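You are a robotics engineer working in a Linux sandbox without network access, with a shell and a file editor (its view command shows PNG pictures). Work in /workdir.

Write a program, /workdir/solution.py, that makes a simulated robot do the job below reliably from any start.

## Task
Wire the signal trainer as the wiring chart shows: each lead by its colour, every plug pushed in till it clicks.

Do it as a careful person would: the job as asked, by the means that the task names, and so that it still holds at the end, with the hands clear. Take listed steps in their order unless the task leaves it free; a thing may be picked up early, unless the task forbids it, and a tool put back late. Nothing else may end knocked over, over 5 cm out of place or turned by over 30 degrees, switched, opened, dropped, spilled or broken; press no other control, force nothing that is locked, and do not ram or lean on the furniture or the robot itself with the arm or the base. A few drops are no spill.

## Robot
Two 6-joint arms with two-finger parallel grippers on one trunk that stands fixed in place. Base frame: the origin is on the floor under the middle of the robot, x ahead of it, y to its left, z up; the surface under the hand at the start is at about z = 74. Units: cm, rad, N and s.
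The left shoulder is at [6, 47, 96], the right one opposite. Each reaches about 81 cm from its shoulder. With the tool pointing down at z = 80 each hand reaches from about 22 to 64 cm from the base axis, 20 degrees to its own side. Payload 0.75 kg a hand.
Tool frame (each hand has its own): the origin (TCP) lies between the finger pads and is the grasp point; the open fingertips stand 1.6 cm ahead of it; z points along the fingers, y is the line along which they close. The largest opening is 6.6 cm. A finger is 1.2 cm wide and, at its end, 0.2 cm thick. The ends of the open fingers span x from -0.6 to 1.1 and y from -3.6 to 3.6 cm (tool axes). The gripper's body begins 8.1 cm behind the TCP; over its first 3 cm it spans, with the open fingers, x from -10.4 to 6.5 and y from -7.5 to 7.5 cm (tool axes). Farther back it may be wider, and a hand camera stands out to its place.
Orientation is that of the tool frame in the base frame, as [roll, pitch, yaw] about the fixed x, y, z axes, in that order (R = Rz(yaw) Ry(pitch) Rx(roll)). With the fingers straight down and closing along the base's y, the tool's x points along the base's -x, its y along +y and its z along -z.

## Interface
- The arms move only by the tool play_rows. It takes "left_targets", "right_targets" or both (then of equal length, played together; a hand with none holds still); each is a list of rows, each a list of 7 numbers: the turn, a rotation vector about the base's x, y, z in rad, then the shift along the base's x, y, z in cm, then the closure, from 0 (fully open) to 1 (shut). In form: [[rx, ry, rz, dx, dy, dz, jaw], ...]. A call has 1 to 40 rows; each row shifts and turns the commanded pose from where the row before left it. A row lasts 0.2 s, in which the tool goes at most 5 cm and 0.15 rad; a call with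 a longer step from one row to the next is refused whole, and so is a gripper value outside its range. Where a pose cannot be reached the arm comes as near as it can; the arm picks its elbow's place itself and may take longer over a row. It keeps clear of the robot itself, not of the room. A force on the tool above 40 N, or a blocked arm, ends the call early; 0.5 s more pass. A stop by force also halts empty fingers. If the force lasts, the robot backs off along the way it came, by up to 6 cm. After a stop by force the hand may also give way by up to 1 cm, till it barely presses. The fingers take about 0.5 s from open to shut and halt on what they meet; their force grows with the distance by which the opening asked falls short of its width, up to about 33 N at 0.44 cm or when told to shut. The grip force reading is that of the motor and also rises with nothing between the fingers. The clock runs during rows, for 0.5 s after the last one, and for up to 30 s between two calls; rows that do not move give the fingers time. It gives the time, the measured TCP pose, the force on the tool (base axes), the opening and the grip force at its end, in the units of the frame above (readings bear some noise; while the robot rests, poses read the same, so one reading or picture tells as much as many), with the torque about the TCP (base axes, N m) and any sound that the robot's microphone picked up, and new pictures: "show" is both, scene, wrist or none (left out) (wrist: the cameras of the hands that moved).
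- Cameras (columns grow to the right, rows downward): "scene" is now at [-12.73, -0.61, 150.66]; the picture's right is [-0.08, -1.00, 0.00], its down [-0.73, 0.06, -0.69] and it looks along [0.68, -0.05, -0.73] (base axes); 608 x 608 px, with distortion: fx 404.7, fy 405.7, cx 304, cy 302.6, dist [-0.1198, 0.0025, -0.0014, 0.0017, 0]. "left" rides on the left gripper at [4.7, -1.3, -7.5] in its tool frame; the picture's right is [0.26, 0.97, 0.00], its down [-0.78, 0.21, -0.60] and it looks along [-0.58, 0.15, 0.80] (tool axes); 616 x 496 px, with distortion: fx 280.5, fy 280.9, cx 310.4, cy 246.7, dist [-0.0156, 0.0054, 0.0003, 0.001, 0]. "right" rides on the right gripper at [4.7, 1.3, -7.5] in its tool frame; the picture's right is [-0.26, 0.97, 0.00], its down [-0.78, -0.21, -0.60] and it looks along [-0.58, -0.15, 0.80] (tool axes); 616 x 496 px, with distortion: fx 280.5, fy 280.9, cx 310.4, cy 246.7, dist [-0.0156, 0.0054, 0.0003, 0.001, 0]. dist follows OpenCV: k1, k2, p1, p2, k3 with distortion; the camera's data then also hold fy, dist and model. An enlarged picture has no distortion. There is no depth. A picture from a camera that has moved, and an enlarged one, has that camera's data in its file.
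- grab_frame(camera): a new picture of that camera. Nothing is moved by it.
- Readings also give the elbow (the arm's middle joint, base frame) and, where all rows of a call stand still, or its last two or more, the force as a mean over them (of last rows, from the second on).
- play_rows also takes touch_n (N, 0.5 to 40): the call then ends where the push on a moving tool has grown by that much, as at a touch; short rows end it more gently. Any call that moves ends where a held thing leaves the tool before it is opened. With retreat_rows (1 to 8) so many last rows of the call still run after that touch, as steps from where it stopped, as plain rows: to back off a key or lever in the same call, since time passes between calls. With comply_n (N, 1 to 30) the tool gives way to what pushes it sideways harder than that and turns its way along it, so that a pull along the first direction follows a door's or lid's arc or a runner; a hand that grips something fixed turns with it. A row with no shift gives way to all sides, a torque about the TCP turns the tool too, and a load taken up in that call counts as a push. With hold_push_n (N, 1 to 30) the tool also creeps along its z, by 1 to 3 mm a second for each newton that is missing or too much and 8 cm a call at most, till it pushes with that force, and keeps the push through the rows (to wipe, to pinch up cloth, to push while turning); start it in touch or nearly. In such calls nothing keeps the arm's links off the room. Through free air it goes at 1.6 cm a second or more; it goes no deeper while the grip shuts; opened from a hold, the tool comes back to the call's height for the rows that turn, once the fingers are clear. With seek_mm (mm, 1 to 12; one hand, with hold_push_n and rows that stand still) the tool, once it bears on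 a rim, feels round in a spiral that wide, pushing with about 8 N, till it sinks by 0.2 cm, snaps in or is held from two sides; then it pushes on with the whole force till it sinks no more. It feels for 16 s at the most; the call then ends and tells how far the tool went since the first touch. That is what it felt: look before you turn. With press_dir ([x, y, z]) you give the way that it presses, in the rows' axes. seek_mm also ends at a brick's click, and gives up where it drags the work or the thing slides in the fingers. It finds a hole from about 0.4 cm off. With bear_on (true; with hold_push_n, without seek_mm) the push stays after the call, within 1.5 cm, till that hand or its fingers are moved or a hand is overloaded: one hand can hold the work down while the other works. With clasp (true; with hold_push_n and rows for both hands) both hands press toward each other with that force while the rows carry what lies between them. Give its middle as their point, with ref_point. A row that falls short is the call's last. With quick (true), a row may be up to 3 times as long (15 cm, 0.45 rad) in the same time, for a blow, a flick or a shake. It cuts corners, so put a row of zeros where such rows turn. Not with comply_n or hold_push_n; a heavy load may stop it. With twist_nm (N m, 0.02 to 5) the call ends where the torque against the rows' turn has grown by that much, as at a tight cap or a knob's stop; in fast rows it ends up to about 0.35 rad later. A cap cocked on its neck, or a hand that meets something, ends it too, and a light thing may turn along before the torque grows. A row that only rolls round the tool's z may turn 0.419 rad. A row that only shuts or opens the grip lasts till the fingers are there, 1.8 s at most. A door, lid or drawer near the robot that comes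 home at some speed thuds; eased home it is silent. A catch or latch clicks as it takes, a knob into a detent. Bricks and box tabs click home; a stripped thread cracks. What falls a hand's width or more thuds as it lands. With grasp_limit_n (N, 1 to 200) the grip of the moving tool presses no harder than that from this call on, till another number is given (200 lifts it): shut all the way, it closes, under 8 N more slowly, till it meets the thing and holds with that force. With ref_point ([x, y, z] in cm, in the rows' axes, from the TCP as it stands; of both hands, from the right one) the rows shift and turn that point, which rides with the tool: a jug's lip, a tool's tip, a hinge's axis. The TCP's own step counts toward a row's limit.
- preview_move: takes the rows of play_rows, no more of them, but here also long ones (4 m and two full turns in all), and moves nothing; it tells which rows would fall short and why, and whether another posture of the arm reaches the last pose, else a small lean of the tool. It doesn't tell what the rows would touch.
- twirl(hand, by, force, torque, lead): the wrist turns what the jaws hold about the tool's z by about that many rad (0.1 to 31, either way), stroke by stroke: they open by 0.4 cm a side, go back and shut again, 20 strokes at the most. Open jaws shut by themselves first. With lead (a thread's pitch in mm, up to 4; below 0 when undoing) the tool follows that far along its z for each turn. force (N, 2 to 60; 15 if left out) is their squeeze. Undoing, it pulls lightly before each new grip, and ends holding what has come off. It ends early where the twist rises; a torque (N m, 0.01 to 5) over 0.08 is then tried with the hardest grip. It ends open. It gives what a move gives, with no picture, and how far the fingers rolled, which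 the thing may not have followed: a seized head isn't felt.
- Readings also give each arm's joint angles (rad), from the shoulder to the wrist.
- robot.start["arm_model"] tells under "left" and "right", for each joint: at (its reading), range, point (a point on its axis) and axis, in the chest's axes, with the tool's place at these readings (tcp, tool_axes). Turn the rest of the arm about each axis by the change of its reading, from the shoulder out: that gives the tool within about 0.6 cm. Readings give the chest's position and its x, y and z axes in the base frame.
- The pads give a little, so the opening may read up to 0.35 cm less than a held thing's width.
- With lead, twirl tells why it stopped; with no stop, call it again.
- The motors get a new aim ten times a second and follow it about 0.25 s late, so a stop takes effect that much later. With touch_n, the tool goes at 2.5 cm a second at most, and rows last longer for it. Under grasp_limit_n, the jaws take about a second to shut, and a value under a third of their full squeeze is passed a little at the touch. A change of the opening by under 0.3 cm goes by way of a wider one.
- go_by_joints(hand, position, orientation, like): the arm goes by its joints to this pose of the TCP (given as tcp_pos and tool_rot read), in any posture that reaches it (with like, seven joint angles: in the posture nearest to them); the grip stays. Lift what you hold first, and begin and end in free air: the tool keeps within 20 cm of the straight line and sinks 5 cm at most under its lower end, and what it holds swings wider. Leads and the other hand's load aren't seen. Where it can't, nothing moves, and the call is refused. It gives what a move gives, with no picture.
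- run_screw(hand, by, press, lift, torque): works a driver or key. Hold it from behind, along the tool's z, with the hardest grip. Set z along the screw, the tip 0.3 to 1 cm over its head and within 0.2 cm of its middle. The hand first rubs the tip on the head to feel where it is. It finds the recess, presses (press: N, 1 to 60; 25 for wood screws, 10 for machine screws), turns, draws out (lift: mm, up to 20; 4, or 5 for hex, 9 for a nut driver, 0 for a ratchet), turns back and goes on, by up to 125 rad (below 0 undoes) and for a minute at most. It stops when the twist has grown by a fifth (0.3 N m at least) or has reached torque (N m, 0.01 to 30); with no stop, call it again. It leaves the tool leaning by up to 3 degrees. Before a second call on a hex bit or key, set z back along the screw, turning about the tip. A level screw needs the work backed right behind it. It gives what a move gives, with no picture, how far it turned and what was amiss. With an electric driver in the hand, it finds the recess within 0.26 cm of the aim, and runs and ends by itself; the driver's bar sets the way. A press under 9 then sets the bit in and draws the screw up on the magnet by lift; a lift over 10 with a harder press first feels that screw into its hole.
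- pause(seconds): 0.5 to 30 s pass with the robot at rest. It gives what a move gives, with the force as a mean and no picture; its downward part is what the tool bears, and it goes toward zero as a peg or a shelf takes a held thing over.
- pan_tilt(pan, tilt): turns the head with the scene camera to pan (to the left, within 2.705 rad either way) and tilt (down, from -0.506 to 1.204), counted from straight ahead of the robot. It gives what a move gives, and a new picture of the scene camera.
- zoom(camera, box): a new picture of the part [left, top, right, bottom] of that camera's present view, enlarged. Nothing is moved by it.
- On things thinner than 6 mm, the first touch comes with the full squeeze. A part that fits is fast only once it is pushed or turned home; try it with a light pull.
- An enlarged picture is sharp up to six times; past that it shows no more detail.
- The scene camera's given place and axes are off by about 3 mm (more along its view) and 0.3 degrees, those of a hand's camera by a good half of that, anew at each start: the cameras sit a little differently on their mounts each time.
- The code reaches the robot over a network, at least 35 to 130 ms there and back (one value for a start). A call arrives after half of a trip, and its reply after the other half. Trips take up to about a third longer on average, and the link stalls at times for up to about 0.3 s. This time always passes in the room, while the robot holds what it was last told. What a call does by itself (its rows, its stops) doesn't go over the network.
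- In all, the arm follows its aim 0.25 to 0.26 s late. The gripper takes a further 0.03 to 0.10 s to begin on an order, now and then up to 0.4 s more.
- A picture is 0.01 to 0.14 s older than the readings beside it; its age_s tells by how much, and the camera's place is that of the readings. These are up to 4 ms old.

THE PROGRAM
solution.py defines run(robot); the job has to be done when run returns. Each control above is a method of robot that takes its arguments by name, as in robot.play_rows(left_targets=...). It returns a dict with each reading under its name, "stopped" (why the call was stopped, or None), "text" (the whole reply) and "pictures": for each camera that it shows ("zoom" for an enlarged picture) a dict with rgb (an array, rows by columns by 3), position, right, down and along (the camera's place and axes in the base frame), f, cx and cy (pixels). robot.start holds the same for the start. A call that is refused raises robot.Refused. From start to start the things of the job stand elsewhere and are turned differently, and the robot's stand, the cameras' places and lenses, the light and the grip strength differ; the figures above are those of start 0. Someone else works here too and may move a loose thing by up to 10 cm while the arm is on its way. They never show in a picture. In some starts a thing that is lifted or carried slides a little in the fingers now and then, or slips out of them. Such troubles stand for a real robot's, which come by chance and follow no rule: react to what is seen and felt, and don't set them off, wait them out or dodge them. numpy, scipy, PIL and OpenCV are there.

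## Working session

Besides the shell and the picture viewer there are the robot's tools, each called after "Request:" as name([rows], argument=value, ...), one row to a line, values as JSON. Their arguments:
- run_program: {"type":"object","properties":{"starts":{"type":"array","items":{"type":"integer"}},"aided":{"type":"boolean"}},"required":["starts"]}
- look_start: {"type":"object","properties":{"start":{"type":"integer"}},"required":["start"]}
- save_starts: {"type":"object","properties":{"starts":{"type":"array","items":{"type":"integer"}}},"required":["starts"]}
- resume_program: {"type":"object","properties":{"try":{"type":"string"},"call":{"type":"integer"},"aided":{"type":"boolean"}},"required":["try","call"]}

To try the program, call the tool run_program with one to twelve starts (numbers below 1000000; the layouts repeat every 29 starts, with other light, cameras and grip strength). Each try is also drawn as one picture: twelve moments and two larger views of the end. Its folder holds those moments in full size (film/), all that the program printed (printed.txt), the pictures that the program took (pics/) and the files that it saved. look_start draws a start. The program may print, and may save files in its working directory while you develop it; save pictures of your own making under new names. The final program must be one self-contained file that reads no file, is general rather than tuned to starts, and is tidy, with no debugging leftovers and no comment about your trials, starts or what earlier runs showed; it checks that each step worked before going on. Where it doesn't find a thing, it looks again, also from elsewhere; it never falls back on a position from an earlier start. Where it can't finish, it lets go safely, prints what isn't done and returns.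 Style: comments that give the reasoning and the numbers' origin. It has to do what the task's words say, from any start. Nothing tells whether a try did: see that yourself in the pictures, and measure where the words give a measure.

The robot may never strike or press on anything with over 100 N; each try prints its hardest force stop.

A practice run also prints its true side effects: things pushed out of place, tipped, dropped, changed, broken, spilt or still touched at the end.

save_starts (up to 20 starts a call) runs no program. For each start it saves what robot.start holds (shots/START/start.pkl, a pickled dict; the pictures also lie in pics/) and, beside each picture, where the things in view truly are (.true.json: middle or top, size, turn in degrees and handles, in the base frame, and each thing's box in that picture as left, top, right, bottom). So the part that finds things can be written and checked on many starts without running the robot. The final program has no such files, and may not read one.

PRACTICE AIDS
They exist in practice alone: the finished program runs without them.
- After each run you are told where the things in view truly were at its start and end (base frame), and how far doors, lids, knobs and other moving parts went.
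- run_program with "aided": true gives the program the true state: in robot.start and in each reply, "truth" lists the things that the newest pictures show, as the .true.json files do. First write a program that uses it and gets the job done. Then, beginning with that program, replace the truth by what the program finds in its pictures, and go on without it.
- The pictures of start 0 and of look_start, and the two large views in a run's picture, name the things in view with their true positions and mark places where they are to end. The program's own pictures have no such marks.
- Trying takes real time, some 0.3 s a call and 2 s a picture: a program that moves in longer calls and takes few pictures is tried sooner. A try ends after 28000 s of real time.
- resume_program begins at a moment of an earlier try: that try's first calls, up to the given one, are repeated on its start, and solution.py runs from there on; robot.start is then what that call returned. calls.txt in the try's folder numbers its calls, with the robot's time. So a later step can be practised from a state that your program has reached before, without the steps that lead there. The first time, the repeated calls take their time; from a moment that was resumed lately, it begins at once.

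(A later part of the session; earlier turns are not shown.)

Request:
run_program(starts=[500,501,502,503,504,505,506,507,508,509])

```text
start 500: the program ran to its end; ended at 798 s after 504 calls; force stops 0; side effects: none; picture: runs/029_start500/film.png
truly, at the start (base frame, cm): yellow lead middle [24.5, 12.2, 74.3]; yellow plug middle [23.5, 34.2, 74.6], turned -47.0 degrees; yellow plug middle [25.1, -9.8, 74.6], turned -50.0 degrees; black lead middle [34.4, 9.3, 74.3]; black plug middle [35.8, 31.3, 74.6], turned 26.0 degrees; black plug middle [32.8, -12.6, 74.7], turned -93.0 degrees; red lead middle [33.0, -5.5, 74.4]; red plug middle [34.4, 16.4, 74.7], turned -95.0 degrees; red plug middle [31.5, -27.4, 74.6], turned -36.0 degrees; green lead middle [41.6, -2.9, 74.3]; green plug middle [42.4, 19.1, 74.6], turned -66.0 degrees; green plug middle [40.4, -24.8, 74.6], turned -63.0 degrees; blue lead middle [46.3, -8.6, 74.3]; blue plug middle [45.5, 13.4, 74.6], turned -61.0 degrees; blue plug middle [46.7, -30.6, 74.6], turned -65.0 degrees; solenoid coil middle [37.7, -39.8, 76.1], turned -93.0 degrees
truly, at the end (base frame, cm): yellow lead middle [40.9, 11.1, 75.9]; yellow plug middle [52.5, 15.7, 77.6], turned 97.0 degrees; yellow plug middle [52.5, 9.3, 77.6], turned 91.0 degrees; black lead middle [40.6, -17.6, 75.9]; black plug middle [52.4, -19.9, 77.6], turned -101.0 degrees; black plug middle [52.4, -13.5, 77.6], turned -36.0 degrees; red lead middle [42.0, 15.8, 75.7]; red plug middle [52.4, 4.8, 77.6], turned -90.0 degrees; red plug middle [52.4, 28.1, 77.6], turned -87.0 degrees; green lead middle [41.8, -16.0, 75.7]; green plug middle [52.5, -26.1, 77.6], turned -95.0 degrees; green plug middle [52.5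, -4.5, 77.6], turned -90.0 degrees; blue lead middle [41.8, 10.4, 75.6]; blue plug middle [52.5, 0.3, 77.6], turned -90.0 degrees; blue plug middle [52.5, 21.9, 77.5], turned -98.0 degrees; solenoid coil middle [37.7, -39.8, 76.1], turned -93.0 degrees
truly, parts that move: flat card box right lid wing turns from 90 (shut) to 0 (open) degrees: 0 at the start, 0 to 0 on the way, 0 at the end; flat card box lid flap turns from 90 (shut) to 0 (open) degrees: 0 at the start, 0 to 0 on the way, 0 at the end
All leads are wired.

start 501: the program ran to its end; ended at 722 s after 483 calls; force stops 0; side effects: none; picture: runs/029_start501/film.png
truly, at the start (base frame, cm): yellow lead middle [29.4, 0.9, 74.4]; yellow plug middle [27.7, 22.8, 74.7], turned -84.0 degrees; yellow plug middle [30.4, -21.0, 74.6], turned 28.0 degrees; black lead middle [28.5, 15.9, 74.3]; black plug middle [26.2, 37.8, 74.6], turned -4.0 degrees; black plug middle [30.6, -5.9, 74.7], turned -83.0 degrees; red lead middle [37.8, 10.2, 74.3]; red plug middle [38.0, 32.2, 74.6], turned -94.0 degrees; red plug middle [37.3, -11.8, 74.6], turned -52.0 degrees; green lead middle [42.6, 5.0, 74.3]; green plug middle [42.0, 27.0, 74.6], turned -62.0 degrees; green plug middle [42.8, -17.0, 74.6], turned -59.0 degrees; blue lead middle [50.4, 2.9, 74.3]; blue plug middle [50.5, 24.9, 74.6], turned -63.0 degrees; blue plug middle [50.0, -19.1, 74.6], turned -67.0 degrees; solenoid coil middle [37.7, -34.8, 76.1], turned -93.0 degrees
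truly, at the end (base frame, cm): yellow lead middle [40.8, 16.1, 75.8]; yellow plug middle [52.5, 14.3, 77.6], turned 90.0 degrees; yellow plug middle [52.5, 20.7, 77.6], turned -93.0 degrees; black lead middle [40.7, -12.6, 75.8]; black plug middle [52.5, -15.0, 77.6], turned -95.0 degrees; black plug middle [52.4, -8.5, 77.6], turned -91.0 degrees; red lead middle [42.0, 20.8, 75.8]; red plug middle [52.4, 9.8, 77.6], turned -90.0 degrees; red plug middle [52.5, 33.1, 77.6], turned -88.0 degrees; green lead middle [41.7, -10.7, 75.7]; green plug middle [52.5, -21.1, 77.6], turned -95.0 degrees; green plug middle [52.5, 0.5, 77.6], turned -90.0 degrees; blue lead middle [41.7, 15.5, 75.7]; blue plug middle [52.5, 5.3, 77.6], turned -89.0 degrees; blue plug middle [52.4, 26.9, 77.6], turned -87.0 degrees; silencer middle [32.0, -50.5, 77.4], turned 90.0 degrees
truly, parts that move: flat card box lid flap turns from 90 (shut) to 0 (open) degrees: 0 at the start, 0 to 0 on the way, 0 at the end
All leads are wired.

start 502: the program ran to its end; ended at 807 s after 525 calls; force stops 0; side effects: none; picture: runs/029_start502/film.png
truly, at the start (base frame, cm): yellow lead middle [33.4, -3.4, 74.3]; yellow plug middle [34.5, 18.6, 74.6], turned -38.0 degrees; yellow plug middle [31.9, -25.4, 74.6], turned -40.0 degrees; black lead middle [31.5, 4.4, 74.3]; black plug middle [32.0, 26.4, 74.6], turned -69.0 degrees; black plug middle [28.9, -17.4, 74.6], turned -57.0 degrees; red lead middle [37.4, -1.6, 74.3]; red plug middle [38.9, 20.3, 74.6], turned -97.0 degrees; red plug middle [35.6, -23.6, 74.6], turned -56.0 degrees; green lead middle [47.6, -2.4, 74.4]; green plug middle [44.0, 19.3, 74.7], turned -83.0 degrees; green plug middle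 [50.9, -24.1, 74.6], turned -6.0 degrees; blue lead middle [47.2, 16.0, 74.3]; blue plug middle [49.6, 37.8, 74.6], turned -54.0 degrees; blue plug middle [44.6, -5.8, 74.6], turned -122.0 degrees; solenoid coil middle [37.7, -34.8, 76.1], turned -93.0 degrees
truly, at the end (base frame, cm): yellow lead middle [40.7, 16.6, 75.6]; yellow plug middle [52.5, 14.3, 77.6], turned 68.0 degrees; yellow plug middle [52.5, 20.7, 77.6], turned -91.0 degrees; black lead middle [40.7, -12.6, 75.8]; black plug middle [52.4, -14.9, 77.6], turned -96.0 degrees; black plug middle [52.5, -8.5, 77.6], turned -91.0 degrees; red lead middle [42.0, 20.8, 76.1]; red plug middle [52.5, 9.8, 77.6], turned -89.0 degrees; red plug middle [52.5, 33.1, 77.6], turned -86.0 degrees; green lead middle [41.7, -11.1, 75.7]; green plug middle [52.5, 0.5, 77.6], turned -89.0 degrees; green plug middle [52.5, -21.1, 77.6], turned 92.0 degrees; blue lead middle [41.9, 16.2, 75.5]; blue plug middle [52.4, 5.3, 77.6], turned -89.0 degrees; blue plug middle [52.5, 26.9, 77.6], turned -93.0 degrees; silencer middle [32.0, -50.5, 77.4], turned 90.0 degrees
truly, parts that move: flat card box lid flap turns from 90 (shut) to 0 (open) degrees: 0 at the start, 0 to 0 on the way, 0 at the end
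All leads are wired.

start 503: the program ran to its end; ended at 785 s after 498 calls; force stops 0; side effects: none; picture: runs/029_start503/film.png
truly, at the start (base frame, cm): yellow lead middle [26.0, 5.1, 74.3]; yellow plug middle [26.8, 27.1, 74.6], turned -52.0 degrees; yellow plug middle [24.9, -16.9, 74.6], turned -55.0 degrees; black lead middle [34.0, 11.2, 74.3]; black plug middle [34.9, 33.2, 74.6], turned -64.0 degrees; black plug middle [32.8, -10.7, 74.6], turned -53.0 degrees; red lead middle [37.8, -5.7, 74.4]; red plug middle [41.9, 15.9, 74.9], turned 171.0 degrees; red plug middle [37.6, -27.6, 74.6], turned -1.0 degrees; green lead middle [41.4, -1.2, 74.3]; green plug middle [40.8, 20.8, 74.7], turned 90.0 degrees; green plug middle [41.7, -23.2, 74.6], turned -37.0 degrees; blue lead middle [47.9, 9.2, 74.3]; blue plug middle [46.0, 31.2, 74.6], turned -58.0 degrees; blue plug middle [49.5, -12.7, 74.6], turned -62.0 degrees; solenoid coil middle [37.7, -39.8, 76.1], turned -93.0 degrees
truly, at the end (base frame, cm): yellow lead middle [40.8, 11.0, 75.8]; yellow plug middle [52.5, 9.3, 77.6], turned -87.0 degrees; yellow plug middle [52.5, 15.7, 77.6], turned -106.0 degrees; black lead middle [40.6, -17.2, 75.9]; black plug middle [52.5, -19.9, 77.6], turned -98.0 degrees; black plug middle [52.5, -13.5, 77.6], turned 146.0 degrees; red lead middle [42.1, 15.9, 75.7]; red plug middle [52.5, 4.8, 77.6], turned -90.0 degrees; red plug middle [52.5, 28.1, 77.6], turned -88.0 degrees; green lead middle [41.8, -16.0, 75.7]; green plug middle [52.5, -26.1, 77.6], turned -93.0 degrees; green plug middle [52.5, -4.5, 77.6], turned -90.0 degrees; blue lead middle [41.7, 10.4, 75.7]; blue plug middle [52.4, 0.3, 77.6], turned -90.0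 degrees; blue plug middle [52.5, 21.9, 77.6], turned -89.0 degrees; solenoid coil middle [37.7, -39.8, 76.1], turned -93.0 degrees
truly, parts that move: flat card box right lid wing turns from 90 (shut) to 0 (open) degrees: 0 at the start, 0 to 0 on the way, 0 at the end; flat card box lid flap turns from 90 (shut) to 0 (open) degrees: 0 at the start, 0 to 0 on the way, 0 at the end
All leads are wired.

start 504: the program ran to its end; ended at 733 s after 487 calls; force stops 0; side effects: none; picture: runs/029_start504/film.png
truly, at the start (base frame, cm): yellow lead middle [23.7, -2.4, 74.3]; yellow plug middle [24.4, 19.5, 74.6], turned -52.0 degrees; yellow plug middle [22.6, -24.4, 74.6], turned -54.0 degrees; black lead middle [32.0, 10.6, 74.3]; black plug middle [35.1, 32.3, 74.6], turned -61.0 degrees; black plug middle [28.2, -11.0, 74.6], turned -86.0 degrees; red lead middle [35.6, -2.2, 74.3]; red plug middle [32.9, 19.6, 74.7], turned -85.0 degrees; red plug middle [37.9, -24.2, 74.6], turned 46.0 degrees; green lead middle [47.3, 14.0, 74.3]; green plug middle [53.0, 35.2, 74.6], turned -68.0 degrees; green plug middle [41.3, -7.1, 74.6], turned -105.0 degrees; blue lead middle [49.3, -0.1, 74.4]; blue plug middle [44.3, 21.2, 74.7], turned -74.0 degrees; blue plug middle [53.0, -21.6, 74.6], turned -15.0 degrees; flat card box lid flap middle [40.5, 42.2, 74.1], turned to 0.0 degrees (shut 90.0, open 0.0)
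truly, at the end (base frame, cm): yellow lead middle [40.7, 11.2, 75.8]; yellow plug middle [52.5, 9.3, 77.6], turned -89.0 degrees; yellow plug middle [52.5, 15.7, 77.5], turned -131.0 degrees; black lead middle [40.7, -17.5, 75.9]; black plug middle [52.5, -19.9, 77.6], turned -102.0 degrees; black plug middle [52.5, -13.5, 77.6], turned 58.0 degrees; red lead middle [42.0, 15.6, 75.8]; red plug middle [52.5, 4.8, 77.6], turned -90.0 degrees; red plug middle [52.4, 28.1, 77.6], turned -86.0 degrees; green lead middle [41.7, -15.9, 75.7]; green plug middle [52.5, -26.1, 77.6], turned -91.0 degrees; green plug middle [52.4, -4.5, 77.6], turned -90.0 degrees; blue lead middle [41.8, 10.3, 75.7]; blue plug middle [52.5, 0.3, 77.6], turned -90.0 degrees; blue plug middle [52.5, 21.9, 77.6], turned -89.0 degrees; solenoid coil middle [37.7, -39.8, 76.1], turned -93.0 degrees
truly, parts that move: flat card box lid flap turns from 90 (shut) to 0 (open) degrees: 0 at the start, 0 to 0 on the way, 0 at the end; flat card box right lid wing turns from 90 (shut) to 0 (open) degrees: 0 at the start, 0 to 0 on the way, 0 at the end
All leads are wired.

start 505: the program ran to its end; ended at 801 s after 509 calls; force stops 0; side effects: none; picture: runs/029_start505/film.png
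truly, at the start (base frame, cm): yellow lead middle [27.9, -10.8, 74.3]; yellow plug middle [29.8, 11.1, 74.6], turned -55.0 degrees; yellow plug middle [25.6, -32.7, 74.6], turned -58.0 degrees; black lead middle [30.8, -1.6, 74.3]; black plug middle [30.9, 20.4, 74.6], turned -64.0 degrees; black plug middle [30.4, -23.6, 74.6], turned -61.0 degrees; red lead middle [35.6, -1.7, 74.3]; red plug middle [34.4, 20.2, 74.6], turned -90.0 degrees; red plug middle [36.5, -23.7, 74.6], turned -49.0 degrees; green lead middle [45.0, 11.6, 74.4]; green plug middle [38.6, 32.7, 74.6], turned 64.0 degrees; green plug middle [52.2, -9.2, 74.7], turned -68.0 degrees; blue lead middle [49.2, 2.0, 74.3]; blue plug middle [45.3, 23.6, 74.6], turned -59.0 degrees; blue plug middle [52.7, -19.7, 74.6], turned 45.0 degrees; solenoid coil middle [37.7, -39.8, 76.1], turned -93.0 degrees
truly, at the end (base frame, cm): yellow lead middle [40.7, 11.4, 75.7]; yellow plug middle [52.5, 9.3, 77.6], turned -87.0 degrees; yellow plug middle [52.5, 15.7, 77.6], turned -92.0 degrees; black lead middle [40.8, -18.2, 75.8]; black plug middle [52.4, -19.9, 77.6], turned -94.0 degrees; black plug middle [52.5, -13.5, 77.6], turned -9.0 degrees; red lead middle [42.0, 15.9, 75.6]; red plug middle [52.5, 4.8, 77.6], turned -90.0 degrees; red plug middle [52.5, 28.1, 77.6], turned -91.0 degrees; green lead middle [41.7, -15.8, 76.1]; green plug middle [52.5, -26.1, 77.6], turned -96.0 degrees; green plug middle [52.5, -4.5, 77.6], turned -89.0 degrees; blue lead middle [41.6, 10.4, 76.1]; blue plug middle [52.4, 0.3, 77.6], turned -90.0 degrees; blue plug middle [52.5, 21.9, 77.6], turned -87.0 degrees; solenoid coil middle [37.7, -39.8, 76.1], turned -93.0 degrees
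truly, parts that move: flat card box right lid wing turns from 90 (shut) to 0 (open) degrees: 0 at the start, 0 to 0 on the way, 0 at the end; flat card box lid flap turns from 90 (shut) to 0 (open) degrees: 0 at the start, 0 to 0 on the way, 0 at the end
All leads are wired.

start 506: the program ran to its end; ended at 798 s after 513 calls; force stops 0; side effects: none; picture: runs/029_start506/film.png
truly, at the start (base frame, cm): yellow lead middle [22.7, -6.0, 74.3]; yellow plug middle [21.9, 16.0, 74.6], turned -48.0 degrees; yellow plug middle [23.1, -28.0, 74.6], turned -51.0 degrees; black lead middle [27.9, -7.7, 74.3]; black plug middle [28.3, 14.3, 74.6], turned -65.0 degrees; black plug middle [27.1, -29.7, 74.6], turned -62.0 degrees; red lead middle [36.0, 10.3, 74.3]; red plug middle [33.7, 32.2, 74.6], turned -88.0 degrees; red plug middle [37.9, -11.6, 74.6], turned -46.0 degrees; green lead middle [44.8, 8.1, 74.3]; green plug middle [46.2, 30.1, 74.6], turned -67.0 degrees; green plug middle [43.1, -13.8, 74.6], turned -64.0 degrees; blue lead middle [51.8, 12.5, 74.3]; blue plug middle [51.6, 34.5, 74.6], turned -62.0 degrees; blue plug middle [51.6, -9.5, 74.6], turned -67.0 degrees; solenoid coil middle [37.7, -39.8, 76.1], turned -93.0 degrees
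truly, at the end (base frame, cm): yellow lead middle [40.8, 11.1, 76.1]; yellow plug middle [52.5, 9.3, 77.6], turned -89.0 degrees; yellow plug middle [52.5, 15.7, 77.6], turned 90.0 degrees; black lead middle [40.7, -17.6, 75.9]; black plug middle [52.5, -19.9, 77.6], turned -98.0 degrees; black plug middle [52.5, -13.5, 77.6], turned 81.0 degrees; red lead middle [42.0, 15.8, 75.8]; red plug middle [52.5, 4.8, 77.6], turned -89.0 degrees; red plug middle [52.5, 28.1, 77.6], turned -87.0 degrees; green lead middle [41.7, -15.6, 75.6]; green plug middle [52.5, -26.1, 77.6], turned -93.0 degrees; green plug middle [52.5, -4.5, 77.6], turned -90.0 degrees; blue lead middle [41.7, 10.5, 75.7]; blue plug middle [52.5, 0.3, 77.6], turned -90.0 degrees; blue plug middle [52.5, 21.9, 77.6], turned -90.0 degrees; solenoid coil middle [37.7, -39.8, 76.1], turned -93.0 degrees
truly, parts that move: flat card box right lid wing turns from 90 (shut) to 0 (open) degrees: 0 at the start, 0 to 0 on the way, 0 at the end; flat card box lid flap turns from 90 (shut) to 0 (open) degrees: 0 at the start, 0 to 0 on the way, 0 at the end
All leads are wired.

start 507: the program ran to its end; ended at 686 s after 472 calls; force stops 0; side effects: none; picture: runs/029_start507/film.png
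truly, at the start (base frame, cm): yellow lead middle [24.0, 10.8, 74.3]; yellow plug middle [24.3, 32.8, 74.6], turned -51.0 degrees; yellow plug middle [23.3, -11.1, 74.6], turned -53.0 degrees; black lead middle [43.4, -7.3, 74.3]; black plug middle [44.6, 14.6, 74.6], turned -27.0 degrees; black plug middle [42.0, -29.2, 74.6], turned -91.0 degrees; red lead middle [33.8, -3.1, 74.3]; red plug middle [33.1, 18.9, 74.6], turned -92.0 degrees; red plug middle [34.1, -25.1, 74.6], turned -50.0 degrees; green lead middle [43.0, 10.2, 74.3]; green plug middle [42.6, 32.1, 74.6], turned -33.0 degrees; green plug middle [46.6, -11.2, 74.7], turned -71.0 degrees; blue lead middle [49.8, 10.4, 74.3]; blue plug middle [49.7, 32.4, 74.6], turned -62.0 degrees; blue plug middle [49.6, -11.6, 74.6], turned -67.0 degrees; solenoid coil middle [37.7, -39.8, 76.1], turned -93.0 degrees
truly, at the end (base frame, cm): yellow lead middle [40.8, 11.1, 75.8]; yellow plug middle [52.4, 9.3, 77.6], turned -83.0 degrees; yellow plug middle [52.5, 15.7, 77.6], turned -87.0 degrees; black lead middle [40.6, -17.5, 75.8]; black plug middle [52.4, -19.9, 77.6], turned -97.0 degrees; black plug middle [52.4, -13.5, 77.6], turned -99.0 degrees; red lead middle [42.0, 15.9, 75.7]; red plug middle [52.5, 4.8, 77.6], turned -90.0 degrees; red plug middle [52.5, 28.1, 77.6], turned -89.0 degrees; green lead middle [41.8, -16.1, 75.7]; green plug middle [52.5, -26.1, 77.6], turned -90.0 degrees; green plug middle [52.5, -4.5, 77.6], turned -90.0 degrees; blue lead middle [41.7, 10.5, 75.7]; blue plug middle [52.4, 0.3, 77.6], turned -90.0 degrees; blue plug middle [52.5, 21.9, 77.6], turned -89.0 degrees; solenoid coil middle [37.7, -39.8, 76.1], turned -93.0 degrees
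truly, parts that move: flat card box right lid wing turns from 90 (shut) to 0 (open) degrees: 0 at the start, 0 to 0 on the way, 0 at the end; flat card box lid flap turns from 90 (shut) to 0 (open) degrees: 0 at the start, 0 to 0 on the way, 0 at the end
All leads are wired.

start 508: the program ran to its end; ended at 785 s after 520 calls; force stops 0; side effects: none; picture: runs/029_start508/film.png
truly, at the start (base frame, cm): yellow lead middle [30.5, 0.4, 74.3]; yellow plug middle [26.0, 21.8, 74.6], turned 13.0 degrees; yellow plug middle [31.9, -21.4, 74.6], turned -53.0 degrees; black lead middle [29.1, 14.4, 74.4]; black plug middle [33.1, 35.4, 74.6], turned -137.0 degrees; black plug middle [27.4, -6.4, 74.6], turned -163.0 degrees; red lead middle [37.4, 2.2, 74.3]; red plug middle [37.2, 24.2, 74.6], turned -93.0 degrees; red plug middle [37.3, -19.8, 74.6], turned -51.0 degrees; green lead middle [45.7, 12.7, 74.3]; green plug middle [51.4, 34.0, 74.6], turned 94.0 degrees; green plug middle [39.8, -8.5, 74.6], turned -64.0 degrees; blue lead middle [49.3, 4.3, 74.3]; blue plug middle [48.5, 26.3, 74.7], turned -89.0 degrees; blue plug middle [49.7, -17.6, 74.6], turned -27.0 degrees; flat card box lid flap middle [40.5, 47.2, 74.1], turned to 0.0 degrees (shut 90.0, open 0.0)
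truly, at the end (base frame, cm): yellow lead middle [40.8, 16.0, 75.8]; yellow plug middle [52.5, 14.3, 77.6], turned 72.0 degrees; yellow plug middle [52.5, 20.7, 77.6], turned -93.0 degrees; black lead middle [40.5, -11.5, 76.4]; black plug middle [52.5, -14.9, 77.6], turned 90.0 degrees; black plug middle [52.5, -8.5, 77.6], turned -89.0 degrees; red lead middle [42.0, 20.9, 75.7]; red plug middle [52.5, 9.8, 77.6], turned -81.0 degrees; red plug middle [52.4, 33.1, 77.6], turned -88.0 degrees; green lead middle [41.8, -10.9, 75.6]; green plug middle [52.5, -21.1, 77.6], turned -94.0 degrees; green plug middle [52.5, 0.5, 77.6], turned -90.0 degrees; blue lead middle [41.8, 15.4, 75.7]; blue plug middle [52.5, 5.3, 77.6], turned -89.0 degrees; blue plug middle [52.5, 26.9, 77.6], turned -87.0 degrees; silencer middle [32.0, -50.5, 77.4], turned 90.0 degrees
truly, parts that move: flat card box lid flap turns from 90 (shut) to 0 (open) degrees: 0 at the start, 0 to 0 on the way, 0 at the end
All leads are wired.

start 509: the program ran to its end; ended at 920 s after 584 calls; force stops 0; side effects: none; picture: runs/029_start509/film.png
truly, at the start (base frame, cm): yellow lead middle [27.4, -24.1, 74.3]; yellow plug middle [26.5, -2.1, 74.6], turned -48.0 degrees; yellow plug middle [28.0, -46.0, 74.6], turned -50.0 degrees; black lead middle [39.4, -18.4, 74.4]; black plug middle [31.2, 1.6, 74.6], turned -21.0 degrees; black plug middle [43.4, -39.9, 74.6], turned -33.0 degrees; red lead middle [35.1, -13.1, 74.3]; red plug middle [35.5, 8.7, 74.6], turned -87.0 degrees; red plug middle [33.6, -34.9, 74.6], turned -65.0 degrees; green lead middle [46.6, 0.6, 74.3]; green plug middle [40.4, 21.7, 74.6], turned -47.0 degrees; green plug middle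 [52.5, -20.6, 74.6], turned -44.0 degrees; blue lead middle [48.3, -19.3, 74.3]; blue plug middle [45.2, 2.5, 74.6], turned -55.0 degrees; blue plug middle [51.0, -41.1, 74.6], turned -59.0 degrees; solenoid coil middle [47.7, -49.9, 76.1], turned -88.0 degrees
truly, at the end (base frame, cm): yellow lead middle [40.9, 1.8, 75.8]; yellow plug middle [52.5, -0.7, 77.6], turned -88.0 degrees; yellow plug middle [52.5, 5.7, 77.6], turned 92.0 degrees; black lead middle [40.6, -25.4, 75.9]; black plug middle [52.4, -29.9, 77.6], turned 90.0 degrees; black plug middle [52.5, -23.5, 77.6], turned 91.0 degrees; red lead middle [41.8, 5.8, 76.3]; red plug middle [52.4, -5.2, 77.6], turned -90.0 degrees; red plug middle [52.5, 18.1, 77.6], turned -91.0 degrees; green lead middle [41.6, -26.0, 76.5]; green plug middle [52.5, -36.1, 77.6], turned -92.0 degrees; green plug middle [52.5, -14.5, 77.6], turned 51.0 degrees; blue lead middle [41.8, 0.5, 75.8]; blue plug middle [52.5, 11.9, 77.6], turned 101.0 degrees; blue plug middle [52.5, -9.7, 77.6], turned -92.0 degrees; flat card box right lid wing middle [29.8, 41.7, 74.1], turned to 0.0 degrees (shut 90.0, open 0.0)
truly, parts that move: flat card box right lid wing turns from 90 (shut) to 0 (open) degrees: 0 at the start, 0 to 0 on the way, 0 at the end; flat card box lid flap turns from 90 (shut) to 0 (open) degrees: 0 at the start, 0 to 0 on the way, 0 at the end
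Setback: the fingers closed to 0.0 cm on the green plug.
All leads are wired.
```

```bash
cd /workdir && md5sum solution.py final_029.py && wc -l solution.py && ls runs | tail -15 && ls runs/029_start509 && cat runs/029_start509/printed.txt
```

```text
2be0c08836841551eddb636517c8108d  solution.py
2be0c08836841551eddb636517c8108d  final_029.py
1754 solution.py
028_start403
028_start405
028_start406
028_start407
028_start410
029_start500
029_start501
029_start502
029_start503
029_start504
029_start505
029_start506
029_start507
029_start508
029_start509
calls.txt
film
film.png
pics
printed.txt
solution.py
Setback: the fingers closed to 0.0 cm on the green plug.
All leads are wired.
```

View /workdir/runs/029_start509/film.png

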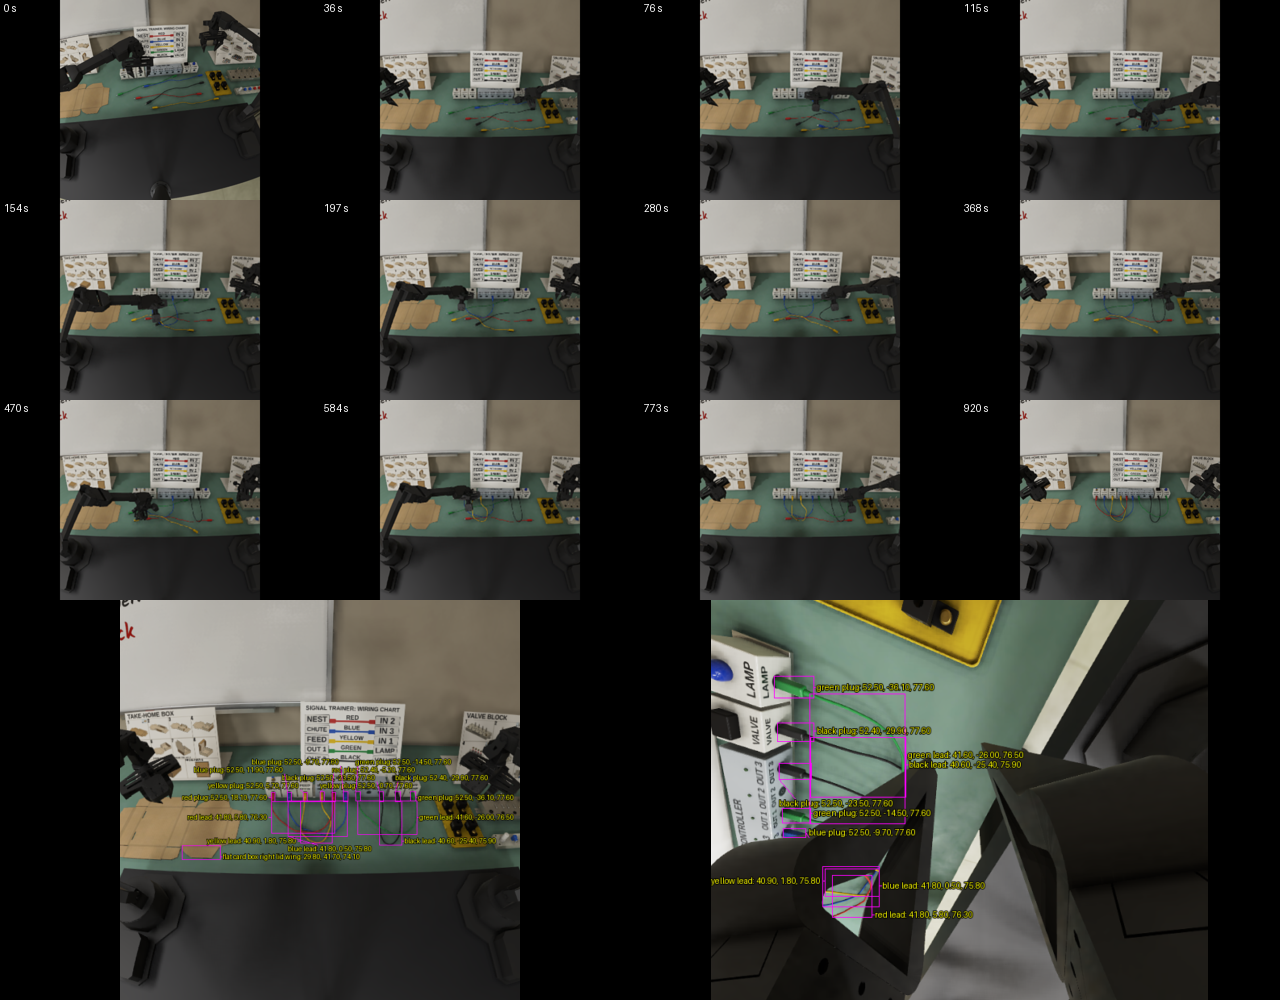

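```bash
cd /workdir && wc -l runs/029_start509/calls.txt && cut -c1-150 runs/029_start509/calls.txt | head -20 && ls runs/029_start509/pics | wc -l && ls runs/029_start509/pics | head -20
```

```text
584 runs/029_start509/calls.txt
1 2.8 s play_rows
2 4.6 s play_rows
3 5.8 s pan_tilt
4 5.9 s zoom
5 6.0 s zoom
6 6.2 s zoom
7 6.3 s zoom
8 6.4 s zoom
9 6.7 s zoom
10 7.0 s zoom
11 7.1 s zoom
12 24.4 s play_rows
13 24.5 s grab_frame
14 26.9 s play_rows
15 27.0 s zoom
16 28.1 s play_rows
17 28.9 s play_rows
18 29.7 s play_rows
19 30.5 s play_rows
20 31.4 s play_rows
322
000_left.json
000_left.png
000_right.json
000_right.png
000_scene.json
000_scene.png
003_scene.json
003_scene.png
004_zoom.json
004_zoom.png
005_zoom.json
005_zoom.png
006_zoom.json
006_zoom.png
007_zoom.json
007_zoom.png
008_zoom.json
008_zoom.png
009_zoom.json
009_zoom.png
```

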